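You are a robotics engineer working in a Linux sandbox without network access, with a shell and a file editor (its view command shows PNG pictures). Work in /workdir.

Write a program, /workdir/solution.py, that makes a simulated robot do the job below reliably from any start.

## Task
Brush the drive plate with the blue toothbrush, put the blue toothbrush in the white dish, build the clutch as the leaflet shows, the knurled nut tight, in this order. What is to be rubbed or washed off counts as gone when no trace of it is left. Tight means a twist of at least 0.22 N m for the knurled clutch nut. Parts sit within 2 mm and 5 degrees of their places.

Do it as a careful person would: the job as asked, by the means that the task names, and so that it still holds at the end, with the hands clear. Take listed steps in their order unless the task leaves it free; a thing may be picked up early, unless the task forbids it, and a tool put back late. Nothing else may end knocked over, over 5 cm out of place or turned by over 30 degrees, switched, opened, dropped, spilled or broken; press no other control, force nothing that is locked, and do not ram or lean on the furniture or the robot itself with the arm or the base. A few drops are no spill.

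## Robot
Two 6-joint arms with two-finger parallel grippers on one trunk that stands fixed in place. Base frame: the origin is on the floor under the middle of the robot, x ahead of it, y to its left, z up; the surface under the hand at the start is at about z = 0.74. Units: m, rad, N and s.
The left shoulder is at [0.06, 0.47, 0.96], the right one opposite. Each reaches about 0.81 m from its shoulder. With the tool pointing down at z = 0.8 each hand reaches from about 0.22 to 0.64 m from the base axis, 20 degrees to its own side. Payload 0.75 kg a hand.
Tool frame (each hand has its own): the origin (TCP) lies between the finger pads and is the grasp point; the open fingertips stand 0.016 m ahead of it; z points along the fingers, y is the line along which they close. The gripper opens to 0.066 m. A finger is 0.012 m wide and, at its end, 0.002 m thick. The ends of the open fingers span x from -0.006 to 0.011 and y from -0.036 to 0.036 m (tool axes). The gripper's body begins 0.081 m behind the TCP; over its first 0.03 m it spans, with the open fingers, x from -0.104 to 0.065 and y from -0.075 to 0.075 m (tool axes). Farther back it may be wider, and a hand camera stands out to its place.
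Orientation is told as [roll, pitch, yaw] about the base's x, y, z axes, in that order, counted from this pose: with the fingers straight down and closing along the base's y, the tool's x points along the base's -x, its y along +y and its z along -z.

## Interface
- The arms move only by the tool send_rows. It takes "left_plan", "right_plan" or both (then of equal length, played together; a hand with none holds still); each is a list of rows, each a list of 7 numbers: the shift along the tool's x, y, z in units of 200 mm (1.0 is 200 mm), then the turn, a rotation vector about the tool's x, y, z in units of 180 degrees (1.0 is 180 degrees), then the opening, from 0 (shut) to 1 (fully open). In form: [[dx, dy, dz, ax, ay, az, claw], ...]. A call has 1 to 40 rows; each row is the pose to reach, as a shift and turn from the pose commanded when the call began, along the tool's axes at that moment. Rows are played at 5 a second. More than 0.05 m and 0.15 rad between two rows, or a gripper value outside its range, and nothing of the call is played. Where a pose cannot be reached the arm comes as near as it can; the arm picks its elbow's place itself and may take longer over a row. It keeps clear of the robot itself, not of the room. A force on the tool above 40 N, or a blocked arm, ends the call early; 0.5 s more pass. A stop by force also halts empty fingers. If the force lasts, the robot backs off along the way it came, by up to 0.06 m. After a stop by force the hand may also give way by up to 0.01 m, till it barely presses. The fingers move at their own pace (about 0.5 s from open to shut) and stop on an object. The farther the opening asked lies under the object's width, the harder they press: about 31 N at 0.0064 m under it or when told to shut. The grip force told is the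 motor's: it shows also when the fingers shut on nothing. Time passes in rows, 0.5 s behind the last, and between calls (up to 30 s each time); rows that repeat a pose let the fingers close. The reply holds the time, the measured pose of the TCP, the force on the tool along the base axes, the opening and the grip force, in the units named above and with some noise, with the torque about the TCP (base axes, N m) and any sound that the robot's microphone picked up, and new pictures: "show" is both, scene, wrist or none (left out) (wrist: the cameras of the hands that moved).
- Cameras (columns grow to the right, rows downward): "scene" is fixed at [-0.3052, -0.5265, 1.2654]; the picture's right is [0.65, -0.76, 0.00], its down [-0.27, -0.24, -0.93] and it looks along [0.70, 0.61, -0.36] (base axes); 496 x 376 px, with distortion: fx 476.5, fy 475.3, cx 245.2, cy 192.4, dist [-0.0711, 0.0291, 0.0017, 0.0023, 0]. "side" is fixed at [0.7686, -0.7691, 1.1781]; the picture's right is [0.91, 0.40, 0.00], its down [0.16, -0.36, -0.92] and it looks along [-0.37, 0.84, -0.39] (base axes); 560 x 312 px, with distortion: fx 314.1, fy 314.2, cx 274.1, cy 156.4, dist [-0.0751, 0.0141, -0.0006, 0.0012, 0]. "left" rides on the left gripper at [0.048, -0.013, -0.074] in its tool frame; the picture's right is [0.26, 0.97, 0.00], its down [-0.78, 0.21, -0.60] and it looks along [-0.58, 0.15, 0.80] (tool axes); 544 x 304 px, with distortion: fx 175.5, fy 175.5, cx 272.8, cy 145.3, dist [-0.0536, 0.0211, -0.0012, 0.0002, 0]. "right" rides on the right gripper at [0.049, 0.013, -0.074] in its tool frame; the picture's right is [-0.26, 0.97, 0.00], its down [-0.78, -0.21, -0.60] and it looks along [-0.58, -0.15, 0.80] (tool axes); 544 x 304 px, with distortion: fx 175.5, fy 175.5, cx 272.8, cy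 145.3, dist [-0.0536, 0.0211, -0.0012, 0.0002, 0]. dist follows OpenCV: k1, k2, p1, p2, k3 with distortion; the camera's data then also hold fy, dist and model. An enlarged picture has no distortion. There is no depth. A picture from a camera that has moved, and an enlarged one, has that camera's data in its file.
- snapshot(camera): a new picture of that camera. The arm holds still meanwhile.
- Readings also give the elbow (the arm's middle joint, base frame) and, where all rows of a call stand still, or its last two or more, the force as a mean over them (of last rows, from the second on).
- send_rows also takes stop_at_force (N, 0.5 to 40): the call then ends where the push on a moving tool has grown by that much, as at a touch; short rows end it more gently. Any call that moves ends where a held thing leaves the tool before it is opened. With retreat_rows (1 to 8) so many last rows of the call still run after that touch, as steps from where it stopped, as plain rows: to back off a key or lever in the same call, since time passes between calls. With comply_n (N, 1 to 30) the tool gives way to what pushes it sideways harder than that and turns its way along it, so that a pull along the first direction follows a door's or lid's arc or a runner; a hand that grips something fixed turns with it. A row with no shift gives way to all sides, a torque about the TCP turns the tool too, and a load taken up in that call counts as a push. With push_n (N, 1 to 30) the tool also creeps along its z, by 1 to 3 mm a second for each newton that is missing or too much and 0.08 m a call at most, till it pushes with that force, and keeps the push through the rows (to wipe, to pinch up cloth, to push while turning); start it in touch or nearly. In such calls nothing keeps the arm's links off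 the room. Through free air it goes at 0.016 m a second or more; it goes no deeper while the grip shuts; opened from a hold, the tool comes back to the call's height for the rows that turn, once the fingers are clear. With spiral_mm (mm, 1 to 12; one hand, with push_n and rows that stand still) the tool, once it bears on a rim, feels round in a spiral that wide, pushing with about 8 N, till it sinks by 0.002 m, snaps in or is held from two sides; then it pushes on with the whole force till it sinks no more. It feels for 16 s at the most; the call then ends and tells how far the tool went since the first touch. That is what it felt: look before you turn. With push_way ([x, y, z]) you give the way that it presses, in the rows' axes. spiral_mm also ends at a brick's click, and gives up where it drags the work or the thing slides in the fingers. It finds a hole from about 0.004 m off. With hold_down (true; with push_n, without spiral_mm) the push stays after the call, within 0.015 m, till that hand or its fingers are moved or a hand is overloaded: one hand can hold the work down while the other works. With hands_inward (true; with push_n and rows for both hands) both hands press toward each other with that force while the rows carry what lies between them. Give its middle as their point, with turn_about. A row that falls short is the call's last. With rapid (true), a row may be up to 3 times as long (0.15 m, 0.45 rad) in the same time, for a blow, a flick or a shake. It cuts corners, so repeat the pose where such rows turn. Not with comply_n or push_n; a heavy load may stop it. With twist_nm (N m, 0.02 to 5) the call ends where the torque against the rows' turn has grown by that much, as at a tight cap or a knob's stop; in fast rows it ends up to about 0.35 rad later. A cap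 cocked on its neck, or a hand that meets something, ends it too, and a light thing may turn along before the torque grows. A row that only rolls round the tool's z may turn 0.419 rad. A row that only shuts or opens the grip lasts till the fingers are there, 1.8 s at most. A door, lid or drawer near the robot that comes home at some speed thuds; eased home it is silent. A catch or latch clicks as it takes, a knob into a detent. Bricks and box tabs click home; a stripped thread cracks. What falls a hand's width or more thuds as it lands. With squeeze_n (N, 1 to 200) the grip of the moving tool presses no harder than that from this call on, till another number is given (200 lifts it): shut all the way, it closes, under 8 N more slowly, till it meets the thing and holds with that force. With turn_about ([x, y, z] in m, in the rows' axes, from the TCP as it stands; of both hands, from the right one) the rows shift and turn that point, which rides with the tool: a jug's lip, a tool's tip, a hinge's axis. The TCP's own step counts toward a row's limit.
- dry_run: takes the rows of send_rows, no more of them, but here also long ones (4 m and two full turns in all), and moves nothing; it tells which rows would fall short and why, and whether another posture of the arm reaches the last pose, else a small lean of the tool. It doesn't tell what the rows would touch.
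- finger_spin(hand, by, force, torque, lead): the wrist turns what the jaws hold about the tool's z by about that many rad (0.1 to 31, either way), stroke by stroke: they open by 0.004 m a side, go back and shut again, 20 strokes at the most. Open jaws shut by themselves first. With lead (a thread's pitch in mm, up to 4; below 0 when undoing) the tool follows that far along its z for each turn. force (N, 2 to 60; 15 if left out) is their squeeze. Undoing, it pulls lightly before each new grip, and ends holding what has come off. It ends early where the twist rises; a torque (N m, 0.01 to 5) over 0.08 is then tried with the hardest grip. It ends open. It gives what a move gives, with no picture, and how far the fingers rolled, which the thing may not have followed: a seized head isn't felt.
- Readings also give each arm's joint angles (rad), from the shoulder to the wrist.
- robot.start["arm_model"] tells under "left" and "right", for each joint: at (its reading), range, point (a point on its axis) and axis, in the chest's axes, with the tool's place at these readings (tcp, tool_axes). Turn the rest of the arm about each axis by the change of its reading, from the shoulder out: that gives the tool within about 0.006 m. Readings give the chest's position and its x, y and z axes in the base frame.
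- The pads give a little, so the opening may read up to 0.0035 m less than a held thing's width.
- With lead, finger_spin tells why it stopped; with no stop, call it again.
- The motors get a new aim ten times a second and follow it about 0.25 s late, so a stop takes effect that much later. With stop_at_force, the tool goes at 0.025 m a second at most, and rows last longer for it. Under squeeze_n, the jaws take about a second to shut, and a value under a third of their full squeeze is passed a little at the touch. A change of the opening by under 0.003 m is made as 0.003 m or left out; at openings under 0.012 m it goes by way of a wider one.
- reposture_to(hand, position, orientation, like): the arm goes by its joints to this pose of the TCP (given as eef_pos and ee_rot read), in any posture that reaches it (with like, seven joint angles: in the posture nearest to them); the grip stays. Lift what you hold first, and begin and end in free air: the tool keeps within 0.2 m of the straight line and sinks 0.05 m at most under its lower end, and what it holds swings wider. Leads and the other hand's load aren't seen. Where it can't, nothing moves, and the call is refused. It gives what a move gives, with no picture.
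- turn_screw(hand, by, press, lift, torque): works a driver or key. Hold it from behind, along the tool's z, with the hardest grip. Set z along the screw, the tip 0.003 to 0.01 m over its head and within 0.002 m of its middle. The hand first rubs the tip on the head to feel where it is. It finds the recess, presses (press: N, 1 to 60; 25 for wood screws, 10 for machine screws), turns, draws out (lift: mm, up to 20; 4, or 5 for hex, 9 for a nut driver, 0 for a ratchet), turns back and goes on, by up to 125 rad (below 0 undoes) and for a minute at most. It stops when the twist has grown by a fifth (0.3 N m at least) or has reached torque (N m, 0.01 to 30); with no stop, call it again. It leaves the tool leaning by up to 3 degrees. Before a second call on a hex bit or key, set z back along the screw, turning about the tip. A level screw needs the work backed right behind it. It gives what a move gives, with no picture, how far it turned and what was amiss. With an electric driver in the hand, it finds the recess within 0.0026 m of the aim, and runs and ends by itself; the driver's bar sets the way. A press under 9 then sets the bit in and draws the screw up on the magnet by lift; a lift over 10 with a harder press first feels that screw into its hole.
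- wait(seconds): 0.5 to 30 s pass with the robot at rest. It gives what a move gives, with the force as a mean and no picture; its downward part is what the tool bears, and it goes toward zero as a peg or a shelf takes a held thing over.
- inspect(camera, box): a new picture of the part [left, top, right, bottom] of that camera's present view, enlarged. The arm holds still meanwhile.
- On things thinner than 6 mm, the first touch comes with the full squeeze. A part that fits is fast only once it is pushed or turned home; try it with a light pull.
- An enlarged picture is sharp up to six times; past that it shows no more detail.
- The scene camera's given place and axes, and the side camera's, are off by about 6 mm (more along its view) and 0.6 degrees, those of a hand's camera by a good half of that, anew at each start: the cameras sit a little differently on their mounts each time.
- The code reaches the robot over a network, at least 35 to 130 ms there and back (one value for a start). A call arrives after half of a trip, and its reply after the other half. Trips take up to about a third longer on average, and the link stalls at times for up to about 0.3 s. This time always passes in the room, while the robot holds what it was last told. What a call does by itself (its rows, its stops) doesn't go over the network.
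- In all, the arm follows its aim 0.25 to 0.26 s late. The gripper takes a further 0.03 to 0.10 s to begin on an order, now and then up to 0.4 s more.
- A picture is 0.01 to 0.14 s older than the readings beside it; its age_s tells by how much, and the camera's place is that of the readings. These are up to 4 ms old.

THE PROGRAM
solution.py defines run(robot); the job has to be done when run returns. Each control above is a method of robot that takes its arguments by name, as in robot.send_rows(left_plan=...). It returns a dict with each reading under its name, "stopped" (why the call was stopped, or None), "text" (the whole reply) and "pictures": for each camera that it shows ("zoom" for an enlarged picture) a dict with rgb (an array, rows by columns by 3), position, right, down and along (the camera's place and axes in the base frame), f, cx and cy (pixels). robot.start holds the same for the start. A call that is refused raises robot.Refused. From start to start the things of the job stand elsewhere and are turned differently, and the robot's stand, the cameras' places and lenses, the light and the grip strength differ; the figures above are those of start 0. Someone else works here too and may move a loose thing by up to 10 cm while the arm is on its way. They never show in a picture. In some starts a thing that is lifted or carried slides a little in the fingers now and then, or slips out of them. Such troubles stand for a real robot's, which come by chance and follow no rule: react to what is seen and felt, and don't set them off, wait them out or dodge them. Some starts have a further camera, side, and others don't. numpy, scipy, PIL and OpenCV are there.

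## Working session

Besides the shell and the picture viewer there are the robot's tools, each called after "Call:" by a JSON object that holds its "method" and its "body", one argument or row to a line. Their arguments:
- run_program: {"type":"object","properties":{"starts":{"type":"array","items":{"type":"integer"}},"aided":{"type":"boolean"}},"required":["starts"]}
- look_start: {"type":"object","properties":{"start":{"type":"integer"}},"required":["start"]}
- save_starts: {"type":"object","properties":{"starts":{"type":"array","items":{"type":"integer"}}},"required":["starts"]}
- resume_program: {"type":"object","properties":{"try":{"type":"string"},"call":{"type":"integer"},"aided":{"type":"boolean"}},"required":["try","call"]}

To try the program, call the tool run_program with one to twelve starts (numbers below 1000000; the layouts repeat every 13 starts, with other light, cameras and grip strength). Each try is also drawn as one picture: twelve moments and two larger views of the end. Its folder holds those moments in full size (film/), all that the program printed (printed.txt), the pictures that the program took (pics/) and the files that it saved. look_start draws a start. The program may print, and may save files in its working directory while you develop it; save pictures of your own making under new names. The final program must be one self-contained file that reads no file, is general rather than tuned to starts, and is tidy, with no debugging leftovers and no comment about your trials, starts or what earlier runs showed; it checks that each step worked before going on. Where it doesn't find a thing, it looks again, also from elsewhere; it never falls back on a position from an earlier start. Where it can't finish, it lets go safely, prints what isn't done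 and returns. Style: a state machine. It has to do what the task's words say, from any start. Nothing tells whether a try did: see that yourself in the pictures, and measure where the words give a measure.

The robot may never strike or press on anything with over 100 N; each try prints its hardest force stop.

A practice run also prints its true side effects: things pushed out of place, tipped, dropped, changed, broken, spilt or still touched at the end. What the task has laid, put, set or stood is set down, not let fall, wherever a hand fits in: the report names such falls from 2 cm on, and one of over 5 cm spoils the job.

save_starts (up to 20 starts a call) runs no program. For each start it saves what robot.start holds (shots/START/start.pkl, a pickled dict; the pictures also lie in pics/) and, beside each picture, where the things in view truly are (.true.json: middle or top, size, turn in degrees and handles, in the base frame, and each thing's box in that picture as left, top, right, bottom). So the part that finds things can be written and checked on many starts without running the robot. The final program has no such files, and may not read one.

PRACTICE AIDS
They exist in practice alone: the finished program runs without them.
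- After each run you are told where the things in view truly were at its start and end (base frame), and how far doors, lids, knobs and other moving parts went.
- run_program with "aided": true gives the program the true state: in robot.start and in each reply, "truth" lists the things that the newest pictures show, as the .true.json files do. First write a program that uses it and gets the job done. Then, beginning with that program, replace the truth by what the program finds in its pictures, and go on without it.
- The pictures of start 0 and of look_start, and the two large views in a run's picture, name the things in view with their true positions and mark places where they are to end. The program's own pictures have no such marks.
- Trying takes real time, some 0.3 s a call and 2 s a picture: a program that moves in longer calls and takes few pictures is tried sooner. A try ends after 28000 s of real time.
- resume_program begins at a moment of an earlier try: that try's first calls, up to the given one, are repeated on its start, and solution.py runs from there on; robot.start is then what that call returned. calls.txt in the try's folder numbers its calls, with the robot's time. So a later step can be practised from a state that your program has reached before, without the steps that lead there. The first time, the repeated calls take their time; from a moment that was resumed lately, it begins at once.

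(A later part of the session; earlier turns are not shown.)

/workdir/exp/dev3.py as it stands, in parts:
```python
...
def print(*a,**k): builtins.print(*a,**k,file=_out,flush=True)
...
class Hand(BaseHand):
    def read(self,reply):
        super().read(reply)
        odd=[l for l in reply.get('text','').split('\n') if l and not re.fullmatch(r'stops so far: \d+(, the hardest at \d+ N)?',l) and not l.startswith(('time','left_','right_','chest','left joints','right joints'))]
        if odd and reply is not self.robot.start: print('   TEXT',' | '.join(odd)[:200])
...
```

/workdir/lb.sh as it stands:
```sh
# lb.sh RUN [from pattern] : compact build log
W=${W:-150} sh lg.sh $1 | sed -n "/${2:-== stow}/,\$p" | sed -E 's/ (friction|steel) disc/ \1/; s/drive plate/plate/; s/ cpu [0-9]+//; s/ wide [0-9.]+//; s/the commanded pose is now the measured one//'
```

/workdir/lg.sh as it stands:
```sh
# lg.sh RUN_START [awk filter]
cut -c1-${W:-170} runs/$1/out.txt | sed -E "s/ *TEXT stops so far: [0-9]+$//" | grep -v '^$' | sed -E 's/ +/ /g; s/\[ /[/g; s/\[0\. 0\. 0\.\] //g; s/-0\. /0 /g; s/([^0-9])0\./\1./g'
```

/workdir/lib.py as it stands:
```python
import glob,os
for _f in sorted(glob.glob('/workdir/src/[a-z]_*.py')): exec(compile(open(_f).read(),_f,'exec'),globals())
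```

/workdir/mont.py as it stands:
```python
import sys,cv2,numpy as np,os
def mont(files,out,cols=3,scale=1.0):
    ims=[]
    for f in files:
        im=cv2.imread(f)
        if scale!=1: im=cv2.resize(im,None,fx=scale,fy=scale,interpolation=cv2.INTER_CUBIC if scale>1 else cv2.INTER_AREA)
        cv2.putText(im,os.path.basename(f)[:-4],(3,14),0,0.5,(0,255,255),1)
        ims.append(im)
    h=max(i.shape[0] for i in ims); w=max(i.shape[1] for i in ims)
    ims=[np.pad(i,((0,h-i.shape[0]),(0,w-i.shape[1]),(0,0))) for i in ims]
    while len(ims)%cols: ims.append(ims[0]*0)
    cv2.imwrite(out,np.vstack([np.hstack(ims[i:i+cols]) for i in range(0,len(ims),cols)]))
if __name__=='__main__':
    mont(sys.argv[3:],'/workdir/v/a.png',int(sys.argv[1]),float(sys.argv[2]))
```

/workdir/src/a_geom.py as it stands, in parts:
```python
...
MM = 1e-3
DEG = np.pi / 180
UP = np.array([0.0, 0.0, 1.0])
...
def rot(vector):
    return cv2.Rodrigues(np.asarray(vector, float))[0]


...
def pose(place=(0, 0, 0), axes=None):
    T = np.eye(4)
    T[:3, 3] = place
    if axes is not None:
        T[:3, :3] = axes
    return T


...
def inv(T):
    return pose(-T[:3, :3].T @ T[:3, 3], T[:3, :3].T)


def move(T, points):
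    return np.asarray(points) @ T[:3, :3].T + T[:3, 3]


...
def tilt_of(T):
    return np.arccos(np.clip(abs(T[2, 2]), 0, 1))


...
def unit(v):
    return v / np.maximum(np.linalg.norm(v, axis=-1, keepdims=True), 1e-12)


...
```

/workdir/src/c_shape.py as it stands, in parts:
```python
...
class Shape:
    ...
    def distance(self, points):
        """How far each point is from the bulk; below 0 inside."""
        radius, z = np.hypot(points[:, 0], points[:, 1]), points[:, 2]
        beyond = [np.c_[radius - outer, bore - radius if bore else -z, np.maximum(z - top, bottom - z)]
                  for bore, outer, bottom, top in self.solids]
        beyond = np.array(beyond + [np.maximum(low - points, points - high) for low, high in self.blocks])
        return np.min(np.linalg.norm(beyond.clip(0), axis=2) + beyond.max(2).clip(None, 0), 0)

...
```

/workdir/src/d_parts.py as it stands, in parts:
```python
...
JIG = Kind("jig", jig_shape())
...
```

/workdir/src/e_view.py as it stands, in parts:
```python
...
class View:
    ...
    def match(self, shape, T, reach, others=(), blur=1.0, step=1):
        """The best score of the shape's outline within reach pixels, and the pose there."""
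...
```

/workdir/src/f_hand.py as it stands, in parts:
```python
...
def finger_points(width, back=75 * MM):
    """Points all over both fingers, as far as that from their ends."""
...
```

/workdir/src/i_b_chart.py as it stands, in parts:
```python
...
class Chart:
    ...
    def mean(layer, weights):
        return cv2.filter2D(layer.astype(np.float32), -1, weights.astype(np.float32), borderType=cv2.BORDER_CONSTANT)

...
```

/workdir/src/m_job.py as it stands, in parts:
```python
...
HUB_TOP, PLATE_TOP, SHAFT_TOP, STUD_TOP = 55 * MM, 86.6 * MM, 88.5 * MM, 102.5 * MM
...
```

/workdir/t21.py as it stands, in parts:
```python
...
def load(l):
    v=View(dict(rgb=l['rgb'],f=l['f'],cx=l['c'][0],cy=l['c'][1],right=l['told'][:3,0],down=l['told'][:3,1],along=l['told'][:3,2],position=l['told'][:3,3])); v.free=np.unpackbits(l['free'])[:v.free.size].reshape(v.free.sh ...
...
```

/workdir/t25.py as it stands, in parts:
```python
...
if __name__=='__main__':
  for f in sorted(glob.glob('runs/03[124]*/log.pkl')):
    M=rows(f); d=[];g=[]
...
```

View /workdir/v/a.png

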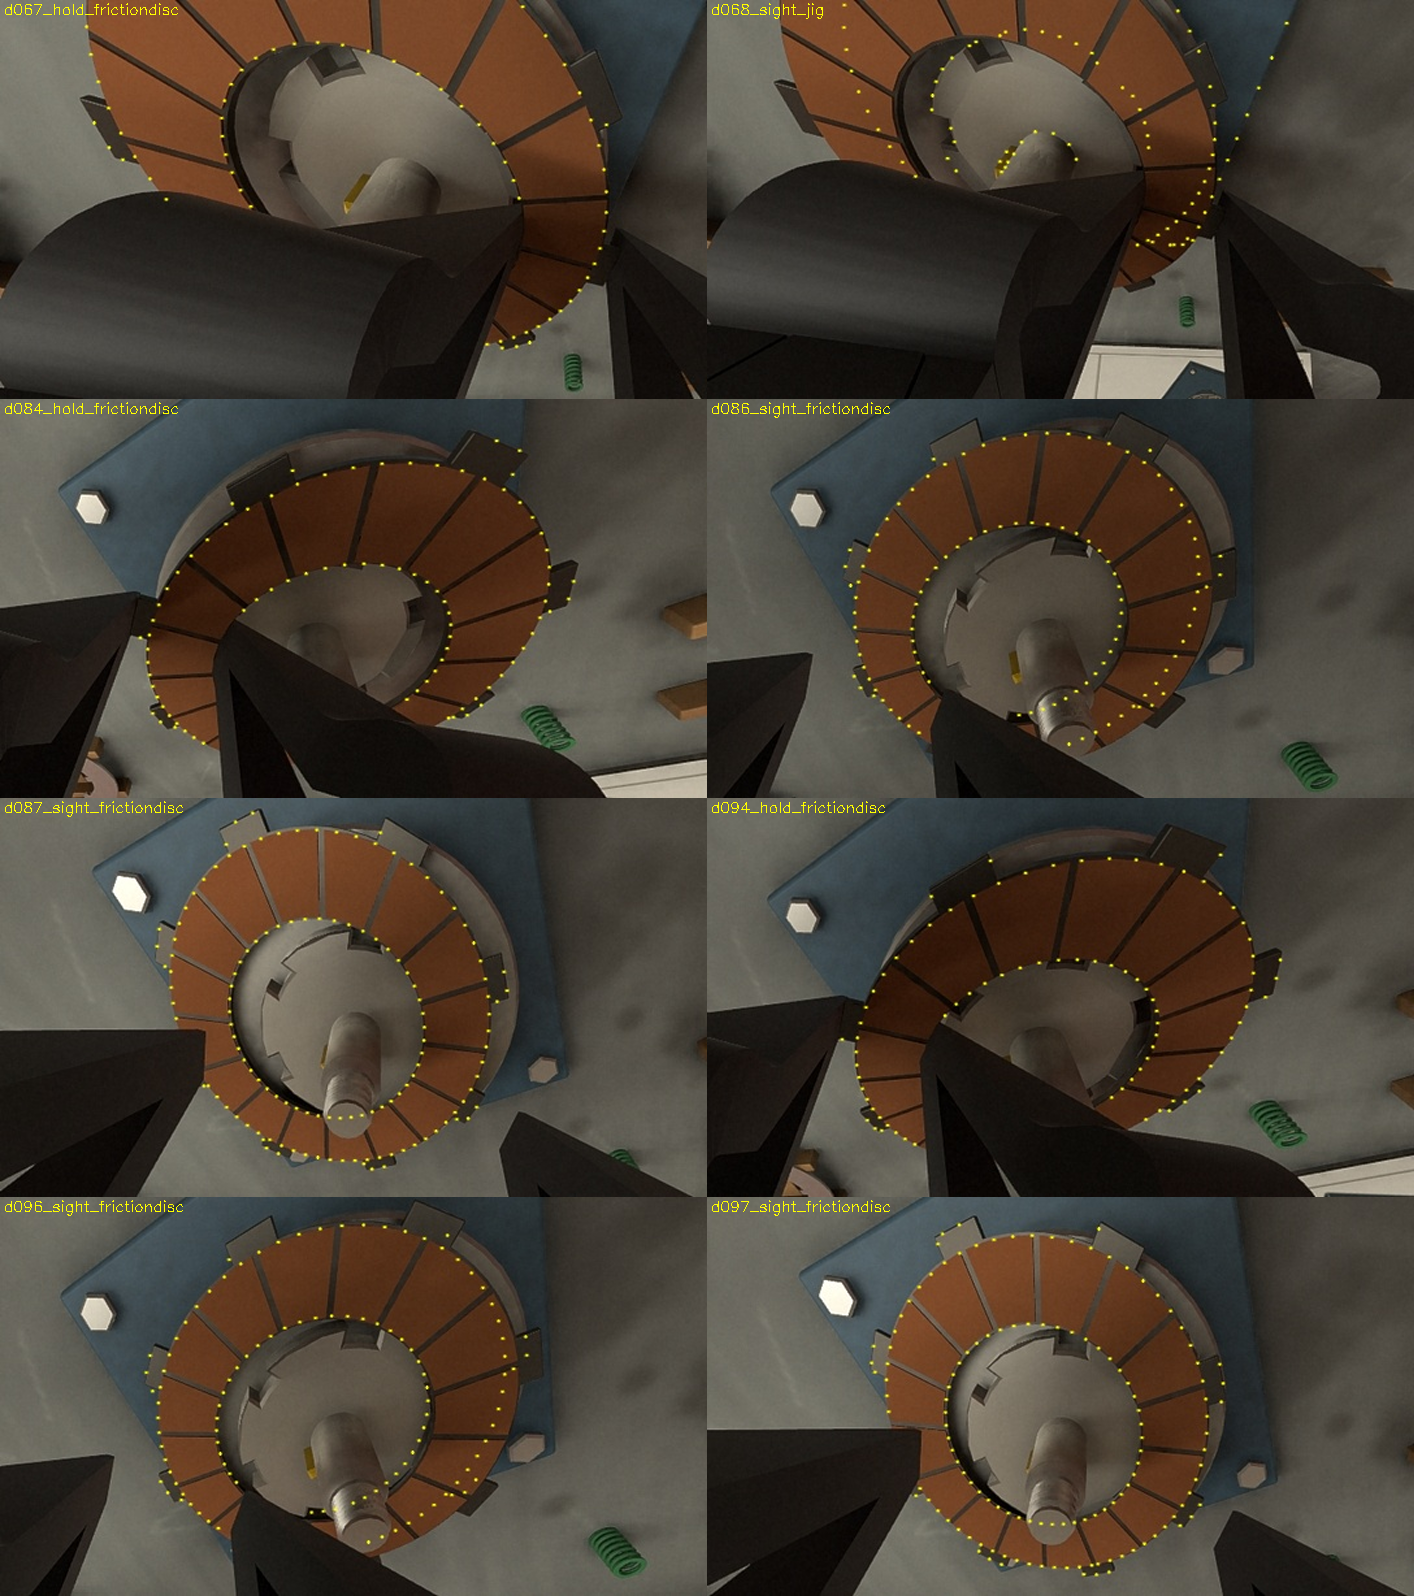

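```bash
cd /workdir && cat > t26.py <<'EOF'
from lib import *
import pickle,glob,re
np.set_printoptions(precision=1,suppress=True,linewidth=220)
num=r'-?\d+\.?\d*(?:e[-+]\d+)?'
for f in sorted(glob.glob('runs/03[124]*/log.pkl')):
    D=pickle.load(open(f,'rb'))['log']; L=open(f.replace('log.pkl','out.txt')).read().split('\n'); i=0
    while i<len(L):
        if re.match(r'  disc \[',L[i]):
            j=i; ms=[]
            while re.match(r'  disc \[',L[j]) or 'TEXT' in L[j]:
                if 'TEXT' not in L[j]: v=[float(x) for x in re.findall(num,L[j])]; ms.append(v[:3]); dip=v[4]
                j+=1
            k=i
            while ' hold ' not in L[k]: k-=1
            l=D[int(L[k].split()[0])]; G=inv(l['M']@l['Ts'][0]); Tw=l['cam']@l['Ts'][0]; w=l['width']
            tips,fing=(move(G,finger_points(w+2*MM,b)) for b in(0,60*MM)); near=unit(np.r_[tips.mean(0)[:2],0]); inner=(tips@near).min(); top=HUB_TOP+max(0,.6*MM-tips[:,2].min()); d=dip*DEG
            T=pose(UP*(top-d*inner),rot(np.cross(near,UP)*d)); P=move(T,fing); P=P[P[:,2]>70*MM]; gap=JIG.shape.distance(P+UP*MM).min()
            nw=unit((Tw[:3,:3]@near)*[1,1,0]); lw=np.cross(UP,nw); depth=54.65*MM-(top-d*(inner+30.8*MM))
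            nxt=' '.join(L[j:j+8]); out='NOGO' if 'not go' in nxt else 'NOSIT' if 'not sit' in nxt else 'ok'
            Tt=T@G; lean=-(Tt[:3,2]@near)/DEG
            print(f[5:8],f[14:-8],l['tag'][5:10],'w%2.0f t%2.0f dip%.0f lean%4.1f tip%4.1f gap%4.1f dep%.1f'%(w*1e3,tilt_of(G)/DEG,dip,-lean,tips[:,2].min()*1e3,gap*1e3,depth*1e3),out,' '.join('(%.1f %.1f %.1f)'%(np.dot(m,nw),np.dot(m,lw),m[2]) for m in ms).replace('0.','.')); i=j
        else: i+=1
EOF
python3 t26.py
```

```text
031 40 frict w23 t40 dip5 lean 6.8 tip-0.6 gap 4.5 dep3.6 ok (-.6 -.5 -3.2) (.3 -.0 -2.3)
031 40 steel w22 t40 dip5 lean 7.9 tip-1.8 gap 1.8 dep2.1 ok (.1 .3 .2)
031 40 frict w23 t35 dip3 lean 5.8 tip-1.5 gap 2.4 dep0.9 ok (.4 2.1 1.3) (.2 .4 .3)
031 42 frict w23 t25 dip5 lean 5.3 tip-2.1 gap-0.1 dep2.0 ok (-.8 .4 .1) (-.1 -1.3 -.1) (.0 -.5 -.2)
031 42 steel w22 t40 dip5 lean 8.0 tip-2.8 gap 1.5 dep1.1 ok (.2 .7 .4) (-.2 1.4 .6) (-.5 .8 .6) (.3 .4 .2)
031 42 frict w23 t18 dip2 lean 2.2 tip-0.1 gap 0.6 dep1.3 NOSIT (.1 -.8 -.6) (-1.0 .3 .3) (-.1 1.0 .1) (.8 .5 -.1) (1.3 .5 -.8) (-.7 .4 .1)
031 42 frict w23 t 1 dip2 lean 2.5 tip 1.1 gap 0.9 dep1.5 ok (-1.5 1.4 -.0) (.7 1.1 .1) (-.4 -.5 .0)
031 43 frict w23 t10 dip5 lean 5.1 tip-1.9 gap-0.1 dep2.3 ok (-.1 -.8 -.5) (1.7 -.8 -.6) (.6 .9 -1.0) (1.9 1.7 -2.0) (-.6 -1.3 -.0) (1.2 -.3 -2.2) (-.2 -.3 -.3)
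031 43 steel w19 t17 dip5 lean 5.2 tip-2.7 gap-0.9 dep1.4 ok (.6 1.5 .1) (.7 .4 .4) (.6 .9 .8) (.7 -.6 .6) (.8 -.4 .8)
031 45 frict w24 t10 dip5 lean 4.9 tip-2.2 gap-0.3 dep2.0 ok (.2 .9 -1.1) (.0 -.1 -1.3)
031 45 steel w22 t50 dip5 lean 9.0 tip-2.2 gap 3.6 dep1.6 ok (-1.0 .4 .8) (-.7 -.1 .8)
031 45 frict w24 t10 dip4 lean 3.2 tip-1.8 gap 0.9 dep0.8 ok (.2 -.9 -.2) (-.3 -.4 .0)
032 53 frict w23 t40 dip5 lean 6.1 tip-1.1 gap 4.8 dep3.1 ok (-.2 -.7 1.2) (-.5 -.1 1.1) (.0 -.6 3.0)
032 53 frict w23 t35 dip5 lean 7.6 tip 0.7 gap 1.0 dep4.8 ok (.4 .6 .5) (.1 -.5 .2)
032 53 steel w22 t40 dip3 lean 6.6 tip 1.2 gap 2.6 dep3.0 ok (-.1 -.9 -.5) (.1 .9 -.6) (.1 .3 -.6)
032 53 frict w23 t35 dip2 lean 4.3 tip 0.1 gap 3.7 dep1.3 ok (.4 1.0 1.4) (-.0 -.1 1.3) (1.5 1.0 1.7) (1.3 .4 2.2) (.4 -.9 .5) (-.9 .7 .7) (-.1 .0 .9)
032 57 frict w23 t10 dip5 lean 5.3 tip-0.9 gap-0.3 dep3.2 ok (.3 .0 -.5)
032 57 steel w22 t40 dip5 lean 6.5 tip-1.8 gap 2.3 dep2.0 ok (-.5 -.4 .5) (-.1 -.8 .5) (.7 .4 .4) (-.2 .4 .5)
032 57 frict w23 t10 dip3 lean 3.4 tip-1.2 gap 0.9 dep1.0 ok (.3 .8 .2) (2.5 -.9 1.2) (.4 .2 -.1)
032 61 frict w23 t10 dip5 lean 5.1 tip-1.7 gap-0.2 dep2.4 ok (-.0 .3 1.7) (.0 -.1 .3)
032 61 steel w22 t40 dip5 lean 6.1 tip-2.7 gap 2.7 dep1.2 ok (-.6 -.1 .3) (-.3 .0 .2)
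032 61 frict w23 t10 dip4 lean 3.9 tip-2.2 gap 0.5 dep0.8 ok (-.2 .8 -.6) (-.1 .7 -.9) (-.2 -2.0 -.7) (.2 .7 -.8)
032 64 frict w23 t10 dip5 lean 5.2 tip-0.4 gap-0.4 dep3.8 NOSIT (-.4 .4 2.4) (-.2 .7 1.5) (.8 .6 1.3) (-1.2 -.1 1.3) (-.1 .2 1.2)
034 66 frict w23 t40 dip5 lean 6.6 tip 0.1 gap 4.3 dep4.3 ok (-.3 -.7 -2.0) (.2 -.3 .4)
034 66 steel w22 t40 dip3 lean 8.1 tip 0.9 gap 1.0 dep3.0 ok (-.2 -.3 1.4) (-1.9 .2 2.6) (1.5 1.9 2.7) (2.7 -.9 2.7) (.8 -.5 1.4) (-.5 -.8 -.4)
034 66 frict w23 t34 dip3 lean 5.4 tip-0.9 gap 2.6 dep1.1 ok (-1.5 -.1 .1) (1.1 2.3 1.7) (1.4 -.1 1.1) (1.0 -.7 1.3) (-1.0 .1 1.2) (.1 -.6 .3)
034 67 frict w23 t10 dip5 lean 5.0 tip-1.1 gap-0.2 dep3.1 ok (-.3 .1 -.8)
034 67 steel w22 t40 dip5 lean 6.9 tip-2.1 gap 2.1 dep1.8 NOSIT (-.2 -.1 .4)
034 67 frict w23 t10 dip3 lean 2.9 tip-1.0 gap 1.3 dep1.0 ok (.2 .4 -1.0)
034 73 frict w23 t10 dip5 lean 5.1 tip-4.7 gap-0.8 dep-0.6 NOGO (1.2 .4 -.2) (1.3 -.6 -.1) (-.9 -.1 2.8) (-.5 .8 2.7) (.8 .5 2.6) (-.4 .6 2.8) (1.4 -.4 -.0) (-1.4 1.2 2.8)
034 73 frict w23 t10 dip5 lean 5.1 tip-4.7 gap-0.8 dep-0.6 NOGO (1.6 1.0 -.2) (-.8 -1.0 2.6) (-.8 -.3 2.7) (1.3 .7 -.4) (-.4 .1 2.5) (-.4 -2.0 1.8) (-.9 1.0 2.6) (-1.2 .3 2.7)
034 73 frict w23 t10 dip5 lean 5.0 tip-4.7 gap-0.7 dep-0.6 NOGO (1.1 -.2 -.0) (-1.7 -1.7 2.0) (1.3 .1 .0) (.0 -.4 2.9) (-.3 .7 3.0) (1.0 .8 -.1) (1.1 -.6 -.2) (1.0 1.1 -.2)
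034 73 frict w23 t10 dip5 lean 4.7 tip-2.3 gap 0.3 dep2.0 NOSIT (.1 -.7 1.8) (-.8 -1.6 1.9) (-.0 2.4 1.8) (-.5 .9 2.3) (.0 -.3 1.7) (.0 .2 1.6)
034 73 frict w23 t10 dip5 lean 3.5 tip 0.2 gap 1.5 dep4.5 NOSIT (-1.3 1.0 1.6) (1.5 -.6 1.3) (-.8 -.2 1.4) (-.9 -1.2 1.2) (.4 .0 .4)
034 77 frict w23 t10 dip5 lean 4.7 tip-2.6 gap 0.1 dep1.5 ok (-1.5 -.5 -.2) (.2 -.4 -.7)
034 77 steel w22 t45 dip5 lean 8.1 tip-2.7 gap 2.9 dep1.2 ok (.6 .3 .4) (.5 -.9 -.6) (-1.3 -.1 .3) (.6 -.5 -.8) (.1 .9 .6) (-.0 .1 .4)
034 77 frict w23 t 1 dip2 lean 3.2 tip-0.5 gap 0.8 dep1.2 ok (1.4 .0 1.1) (.4 1.0 -.2) (-.5 -.1 -.2)
```

```bash
cd /workdir && python3 mont.py 2 1.7 runs/034_start73/d072* runs/034_start73/d085* runs/034_start73/d095* runs/032_start64/d10[56]*jig*; ls runs/032_start64 | grep jig | tail -3; sh lg.sh 034_start73 | grep -E 'jig|mount' | head -20
```

```text
d015_sight_jig.jpg
d016_sight_jig.jpg
d106_sight_jig.jpg
 mount .87 [3.65 2.19 11.6 ]
 mount 1.00 [.93 4.51 3.79]
 12 sight jig .95 344 [-6.1 -2.4 -4.8 -.8 1.9 -1.3] 
 13 sight jig .87 304 [2.1 .7 1. .5 -.7 -.1] 
 14 sight jig .92 319 [-3.1 -1.2 .5 .7 .6 0 ] 
 15 sight jig .82 253 [2.7 -1. .4 .2 0 -.1] 
 16 sight jig .91 305 [-.1 -.1 -.9 -.2 -.1 . ] 
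 stock False jig(526,124) leafle(741,151) toothb(498,-200) disc r(625,304) fricti(625,304) disc r(540,469) fricti(540,469) disc r(616,-92) steel (616,-92) spring(394,229
 mount .98 [4.02 1.68 .67]
 mount .98 [4.25 1.32 1.5 ]
 stock True jig(521,117) drive (406,-77) leafle(736,142) dish(496,-326) toothb(436,-214) disc r(625,295) fricti(625,295) disc r(541,462) fricti(541,462) disc r(609,-100)
== clear_jig t=714 cpu 35 
 68 sight jig .87 58 [.3 1.2 1. -.3 .2 .8] 
 72 sight jig .78 56 [-.3 . .4 -.2 -.1 .5] 
 76 sight jig .81 57 [.2 .4 .1 . -.1 .6] 
 85 sight jig .77 75 [-.8 -1.8 .3 .1 .1 -.1] 
 95 sight jig .78 68 [.2 -.3 0 -.2 . -.2] 
```

View /workdir/v/a.png

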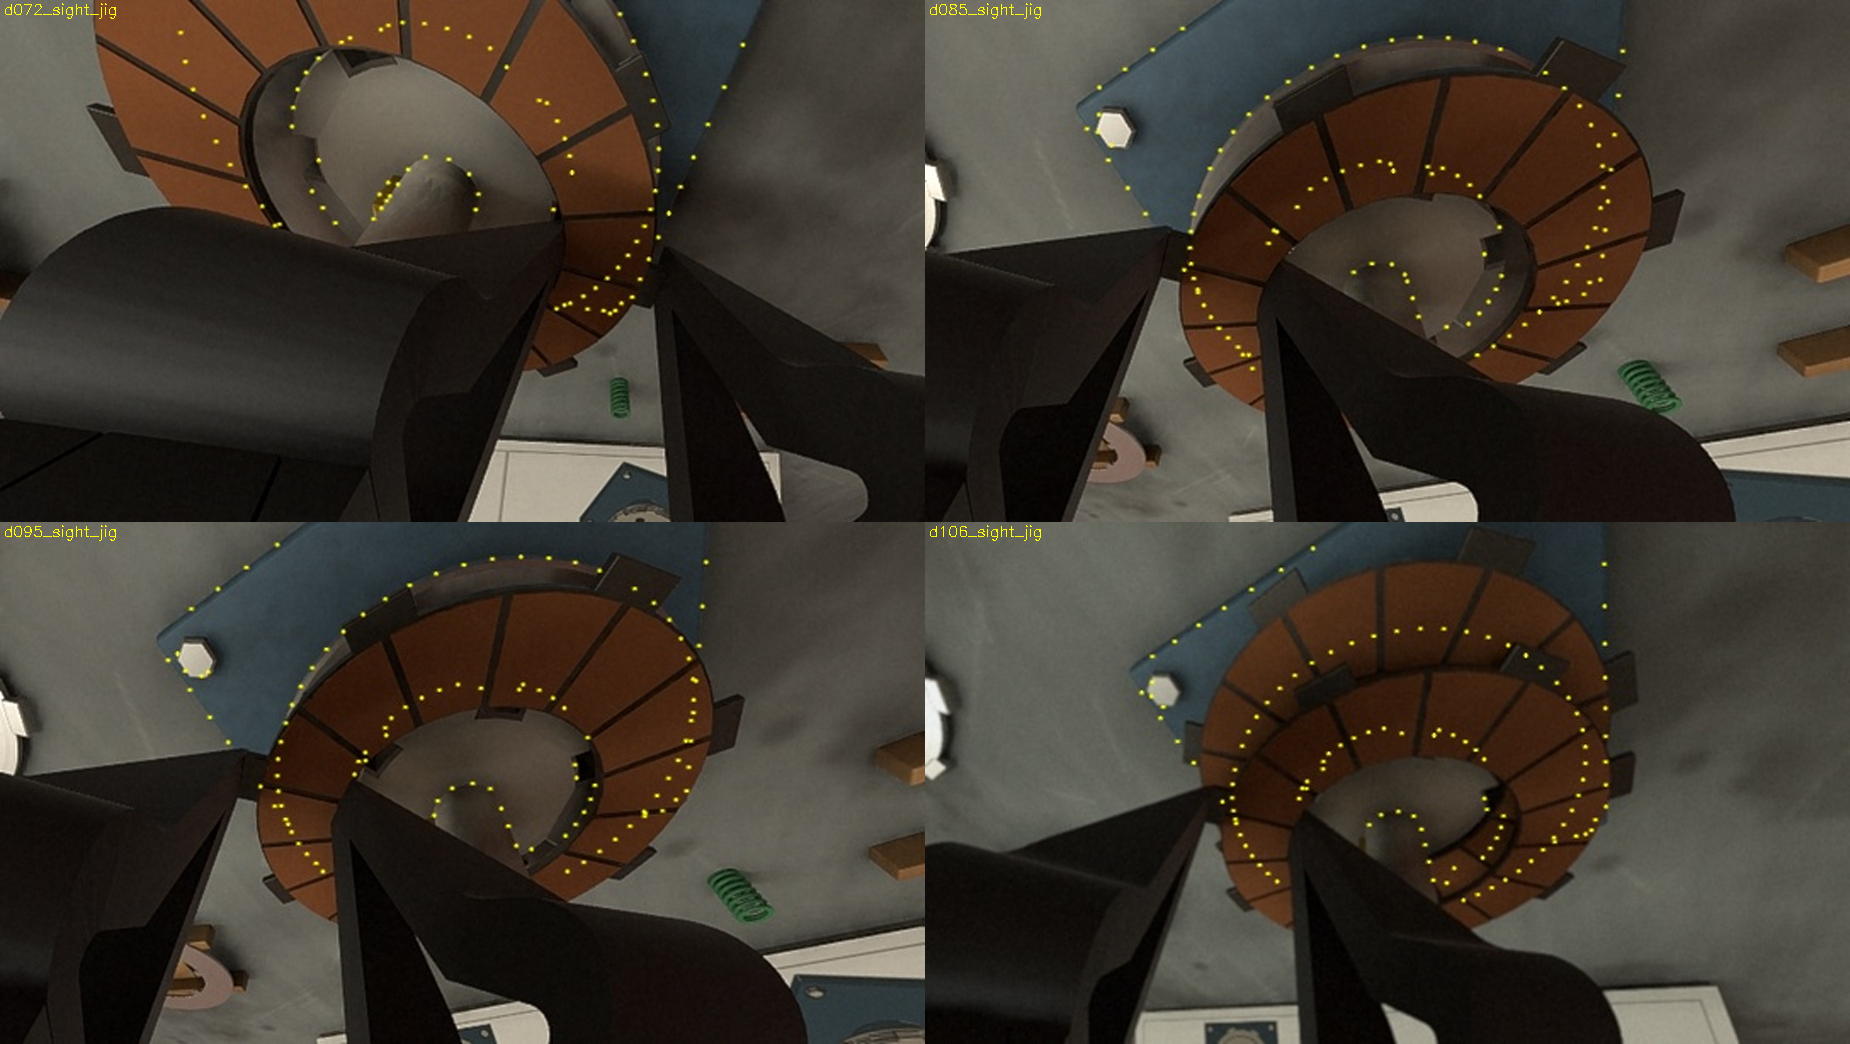

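```bash
cd /workdir && for d in runs/03[1234]_* runs/02[56]_*; do echo "$(basename $d) $(grep ' mount' $d/out.txt | sed -E 's/ +/ /g; s/mount //; s/\[ /[/; s/([0-9]\.[0-9])[0-9]([] ])/\1\2/g' | tr '\n' ' ' | cut -c1-230)"; done; python3 mont.py 2 1.7 runs/034_start73/d00[12]*mount*
```

```text
031_start40  1.0 [-1.6 -2.2 0.6 ]  1.0 [-1.5 -2.0 0.4]  1.0 [0. 0.2 1.4]  0.9 [-0.2 0.4 1.2] 
031_start42  1.0 [-0.4 -2.1 -0.2]  1.0 [-0.4 -1.9 -0.6]  1.0 [1.3 -2.0 -0.8]  0.9 [1.2 -1.8 -1.2] 
031_start43  0.9 [2.8 -1.6 -1.6]  0.9 [3.1 -1.5 -1.6]  1.0 [0.5 5.0 2.3]  0.9 [0.6 5.1 2.3] 
031_start45  0.9 [1.9 1.0 -3.8]  1.0 [2.0 1.0 -3.6]  1.0 [1.8 -1.4 -6.0]  0.9 [1.8 -1.4 -5.8] 
032_start53  1.0 [-2.3 2.6 -0.5]  1.0 [-2.3 2.7 -0.4]  1.0 [-3.2 2.2 3.6]  0.9 [-3.4 2.4 3.7] 
032_start57  0.9 [-0.4 -1.2 4.7]  1.0 [-0.3 -1.1 4.6]  0.9 [1.0 -0.0 3.4 ]  0.9 [1.0 0.0 3.3] 
032_start61  1.0 [1.2 -3.9 -3.1]  1.0 [1.2 -3.8 -3.0]  0.9 [-0.5 -0.3 1.8]  0.9 [-0.7 -0.3 1.8 ] 
032_start64  1.0 [2.9 -3.4 -6.9]  0.9 [2.9 -3.3 -7.1]  0.8 [-4.7 -1.5 1.3]  0.9 [-4.4 -1.6 1.2] 
033_start54  1.0 [1.1 0.2 -1.5]  1.0 [1.2 0.3 -1.4]  0.9 [3.6 1. -6.2]  0.9 [3.9 1.2 -6.4] 
033_start56  0.9 [-3.1 -0.6 -0.4]  0.9 [-3.1 -0.5 -0.4]  0.9 [3.7 -0.7 0.2]  0.9 [4. -0.6 -0.0]  0.9 [3.7 -0.7 0.2]  0.9 [3.9 -0.6 -0.0] 
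033_start59  0.9 [1.9 -3.9 -6.1]  1.0 [2.0 -3.8 -6.2]  1.0 [-0.8 -0.0 8.2]  0.9 [-0.7 -0.0 8.2 ] 
033_start62  0.9 [2.3 -0.6 5.5]  1.0 [2.3 -0.6 6.2 ]  1.0 [-0.2 0.1 1.1]  0.9 [-0.3 0.1 1.6] 
034_start66  1.0 [-2.7 0.7 -1.8]  0.9 [-2.6 0.8 -1.9]  1.0 [0.6 -1.5 -3.4]  0.9 [0.5 -1.3 -3.6]  1.0 [0.7 -1.6 -3.4]  0.9 [0.7 -1.5 -3.5]  1.0 [0.7 -1.7 -3.4]  1.0 [0.7 -1.5 -3.5]  1.0 [0.7 -1.7 -3.4]  0.9 [0.7 -1.5 -3.5] 
034_start67  0.9 [0.0 2.5 -1.4]  1.0 [0.1 2.6 -1.5]  1.0 [-0. -1.3 4.3]  0.9 [0.1 -1.1 4.1] 
034_start73  0.8 [3.6 2.1 11.6 ]  1.0 [0.9 4.5 3.7]  0.9 [4.0 1.6 0.6]  0.9 [4.2 1.3 1.5 ] 
034_start77  0.9 [1.1 0.1 1.6]  1.0 [1.1 0.2 1.5]  0.8 [-2.3 -2.2 -8.1]  0.9 [-1.7 -2.0 -8.1 ] 
025_start14  1.0 [-2.3 -2.0 1.6]  0.9 [-2.2 -1.9 1.3]  1.0 [2.4 -4.4 -0.4]  0.9 [2.1 -4.3 -0.9 ] 
025_start16  1.0 [3.3 -3.9 -4.5]  1.0 [3.5 -3.7 -4.6]  1.0 [-0.9 0.6 2.0]  0.9 [-1.0 0.7 1.8] 
025_start18  0.9 [0.6 7.7 2.9]  1.0 [0.6 7.8 2.8]  0.8 [-1.3 -1.7 -0.4]  0.9 [-1.1 -1.6 -0.5] 
025_start22  0.9 [0.7 2.2 2.1]  1.0 [0.7 2.3 2.1]  0.9 [3.9 -2.0 2.7]  0.9 [3.8 -1.9 2.5] 
026_start24  0.9 [-2.7 1.9 -8.9]  1.0 [-2.6 2.0 -8.8]  0.9 [-1.8 -1.0 4.2]  0.9 [-1.7 -0.9 4.3] 
026_start27  1.0 [-1.1 -4.2 0.3]  1.0 [-1.0 -4.1 0.0]  1.0 [-1.2 1.8 3.0]  0.9 [-1.3 2.0 2.6] 
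026_start29  1.0 [0.4 -1.7 -2.0]  1.0 [0.5 -1.5 -2.4]  0.9 [-3.0 -4.4 3.8]  0.9 [-3.2 -4.3 3.4] 
026_start33  1.0 [4.9 -4.0 -0.9]  1.0 [5.0 -3.8 -1.1]  1.0 [1.0 0.7 -1.3]  0.9 [0.9 0.7 -1.8 ] 
```

View /workdir/v/a.png

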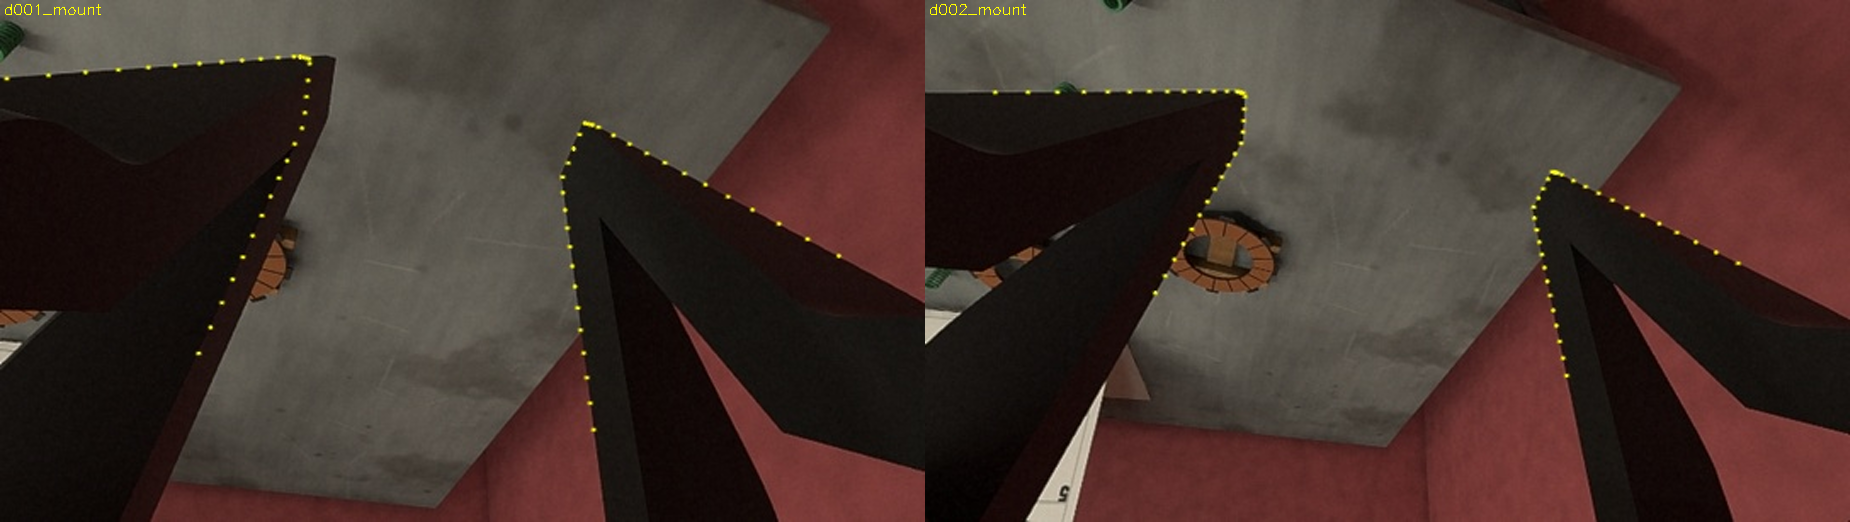

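```bash
cd /workdir && sh lg.sh 034_start66 | sed -n '/calibrate_right/,/== survey/p' | grep -v mount | cut -c1-130; sh lb.sh 034_start67 'take_part.*steel' | head -52 | cut -c1-130
```

```text
== calibrate_right t=95 cpu 10 
 17 sight drive plate .63 187 [-6.7 4.2 -2. .4 .2 -14. ] T(462,-95,17) d[7 7 -2] y88/-14 t0
 27 sight drive plate .67 225 [-12.6 -2.2 2.8 2.6 3.5 -2.2] T(462,-95,17) d[-5 6 2] y88/-17 t0
 28 sight drive plate .60 187 [-1.1 .5 .4 .2 -.4 .1] T(462,-95,17) d[8 -11 1] y88/-16 t0
 29 sight drive plate .65 222 [-.3 -.2 -.2 .2 0 .1] T(462,-95,17) d[7 -11 0] y88/-16 t0
 30 sight drive plate .58 177 [-.2 .1 .1 .2 .2 .2] T(462,-95,17) d[6 -11 0] y88/-16 t0
 31 sight drive plate .63 202 [.1 0 -.1 .1 . . ] T(462,-95,17) d[7 -11 0] y88/-16 t0
 32 sight drive plate .48 153 [0 . -.2 . .1 12.7] T(462,-95,17) d[7 6 -1] y88/-2 t0
Trouble: the drive plate is not where it was.
== recover t=209 cpu 20 
== calibrate_right t=218 cpu 20 
 33 sight drive plate .51 156 [-.1 -.1 -.2 -.1 .1 12.4] T(462,-95,17) d[7 6 -1] y88/-2 t0
 43 sight drive plate .68 235 [1. -17. 0 -.2 .1 -13.8] T(462,-95,17) d[7 -11 0] y88/-16 t0
 44 sight drive plate .58 183 [-.5 .6 .5 0 0 . ] T(462,-95,17) d[7 -10 0] y88/-16 t0
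 45 sight drive plate .62 211 [-.1 -.8 -.3 .4 . .1] T(462,-95,17) d[6 -11 0] y88/-16 t0
 46 sight drive plate .60 184 [.4 .2 -.1 .1 .1 . ] T(462,-95,17) d[7 -11 0] y88/-16 t0
 47 sight drive plate .62 204 [-.2 -.2 0 .1 .1 . ] T(462,-95,17) d[6 -11 0] y88/-16 t0
 48 sight drive plate .49 154 [.1 .1 .1 0 .1 .3] T(462,-95,17) d[7 6 0] y88/-2 t0
Trouble: the drive plate is not where it was.
== recover t=330 cpu 38 
== calibrate_right t=340 cpu 38 
 49 sight drive plate .53 169 [-.2 .2 -.2 .1 .1 .2] T(462,-95,17) d[6 6 -1] y88/-2 t0
 59 sight drive plate .66 230 [1. -17.1 .5 -.1 .4 -13.9] T(462,-95,17) d[7 -11 0] y88/-16 t0
 60 sight drive plate .60 183 [-.2 .3 -.2 . . 0 ] T(462,-95,17) d[7 -11 0] y88/-16 t0
 61 sight drive plate .65 221 [-.5 -.9 -.3 0 -.2 0 ] T(462,-95,17) d[6 -11 0] y88/-16 t0
 62 sight drive plate .60 183 [.4 .4 -.1 .1 . .1] T(462,-95,17) d[7 -11 0] y88/-16 t0
 63 sight drive plate .62 201 [.1 -.2 .2 .1 -.1 0 ] T(462,-95,17) d[7 -11 0] y88/-16 t0
 64 sight drive plate .48 154 [.3 -.3 .2 0 .2 -.1] T(462,-95,17) d[7 6 0] y88/-2 t0
Trouble: the drive plate is not where it was.
== recover t=451 cpu 55 
== calibrate_right t=461 cpu 55 
 65 sight drive plate .49 157 [.3 -.2 .4 .1 .1 . ] T(462,-95,17) d[7 6 0] y88/-2 t0
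== search t=462 cpu 63 
 67 sight drive plate .78 248 [-7. 2. 0 .1 .2 88.1] T(462,-95,17) d[7 6 0] y88/88 t0
 77 sight drive plate .89 314 [-17.1 -.6 . .3 .1 -1. ] T(462,-95,17) d[7 -11 0] y88/87 t0
 78 sight drive plate .75 239 [.6 .2 -.1 -.1 .1 -.1] T(462,-95,17) d[7 -10 0] y88/87 t0
 79 sight drive plate .85 289 [-1.2 .5 .2 .2 .2 -.1] T(462,-95,17) d[6 -12 0] y88/87 t0
 80 sight drive plate .80 252 [.6 -.8 . 0 0 . ] T(462,-95,17) d[7 -11 0] y88/87 t0
 81 sight drive plate .81 266 [-.4 .3 -.1 .1 0 0 ] T(462,-95,17) d[7 -11 0] y88/87 t0
 82 sight drive plate .78 243 [-.1 .1 . .1 .1 -.1] T(462,-95,17) d[7 6 0] y88/88 t0
== survey t=581 cpu 67 
== take_part t=791 steel
 72 sight steel .92 284 [-1. -1.6 -.2 -.2 0 -30.8] T(545,-8,15) d[-3 -2 0] y-91/-31 t0
 73 sight disc rest .66 62 [1.6 0 -.1 . . -.7] 
 cost 3.2 grip left t40 h 42 s.563 w23 
 74 sight steel .97 216 [.8 .4 .6 .1 -.2 .1] T(545,-8,15) d[-2 -2 1] y-91/-31 t0
 take [-1.2 1.2 -1.9] [-3.8 5.1 2.1] w34.0
 take [.5 1.1 -2. ] [-5. 5.3 2.5] w34.0
 take [-.9 . -.3] [-4.2 4.6 2.3] w34.0
 closed [-.4 -.4 -.4] [-4.5 6.1 2.7] w22.1
 75 hold steel .91 160 [.2 0 . 0 -.2 .3] w22.1 T(545,-6,44) d[-3 -3 0] y-91/-31 t1
== fit_part t=823 steel
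 place t40 h -84 s.546
 76 hold steel .94 167 [-.3 -.8 -.2 .1 0 -.2] w22.1 T(472,173,112) d[-4 -2 0] y150/-149 t1
 77 hold steel .91 162 [-.6 -1. . .1 .3 .1] w22.1 T(471,171,66) d[-3 -2 0] y150/-149 t5
 78 sight jig .88 59 [-.7 .9 .5 .4 .1 -.5] 
 disc [-.25 .07 .4 ] yaw -.0 dip 5.0 [.9 -1.4 2.4]
== check_seat t=859 
 79 sight steel .92 108 [.9 0 2.3 3.2 -2.2 .3] T(470,171,54) d[-4 -3 0] y150/-150 t4
 80 sight steel .94 233 [-.3 -.1 2.4 3.4 -1.9 -.1] T(470,171,54) d[-3 -2 0] y150/-150 t4
 81 sight steel .91 231 [-.5 -.1 2.5 3.4 -1.8 -.1] T(470,171,54) d[-3 -2 0] y150/-150 t4
Trouble: the steel does not sit in its place.
== recover t=867 
== take_part t=869 steel
 82 sight steel .96 229 [.4 .1 . 0 . 2.8] T(470,171,54) d[-3 -3 0] y150/-147 t4
 cost 25.9== shift t=872 
 shiftplan left steel c inf False
 shiftplan right steel c inf False
 grip left t48 h -82 s.538 w23 flush
 83 sight steel .90 152 [.5 -.3 0 .2 -.4 -1.6] T(470,171,54) d[-3 -3 0] y150/-149 t4
 take [0 .5 2.5] [-8.5 5.3 6.8] w34.6
 closed [1.2 .6 -.9] [-3.5 2.2 2.4] w.0
Trouble: the fingers missed the steel.
== recover t=897 
== take_part t=898 steel
 84 sight steel .96 161 [-.8 .8 -3.6 -3.5 2.6 -1.6] T(470,170,51) d[-2 -2 -1] y149/-150 t0
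== check_seat t=904 
 85 sight steel .95 159 [-.4 .7 -1.1 .2 .2 . ] T(470,170,51) d[-2 -2 -1] y149/-150 t0
== take_part t=904 friction
 86 sight friction .96 258 [.1 -.9 -.1 -.6 -.3 -10.8] T(540,347,16) d[-3 -2 0] y-101/-11 t0
 87 sight disc rest .69 61 [-2. -.1 0 0 . 11.1] 
 cost .3 grip left t10 h 9 s.465 w24 
 88 sight friction .97 189 [-.4 -.2 .3 .1 .1 .1] T(540,347,16) d[-3 -3 0] y-101/-11 t0
 take [-.9 .1 .9] [.9 .1 2.3] w35.0
 closed [-1. .6 -.4] [-1.1 .5 3.3] w23.3
 89 hold friction .99 163 [-.9 -.2 -.3 .1 -.1 1.1] w23.3 T(540,348,50) d[-3 -3 0] y-100/-10 t0
== fit_part t=925 friction
 place t10 h -5 s.471
 90 hold friction .95 159 [-.3 .2 -.1 .2 0 -.1] w23.3 T(472,172,117) d[-3 -2 0] y-134/-44 t1
 91 hold friction .96 160 [-.7 -.1 .4 .1 -.1 .1] w23.3 T(470,171,67) d[-4 -2 0] y-135/-45 t3
 92 sight jig .78 83 [.4 -.7 -.1 -.3 -1.3 -.1] 
 disc [.12 -.43 -.99] yaw -.3 dip 2.9 [1. -.3 2. ]
== check_seat t=952 
```

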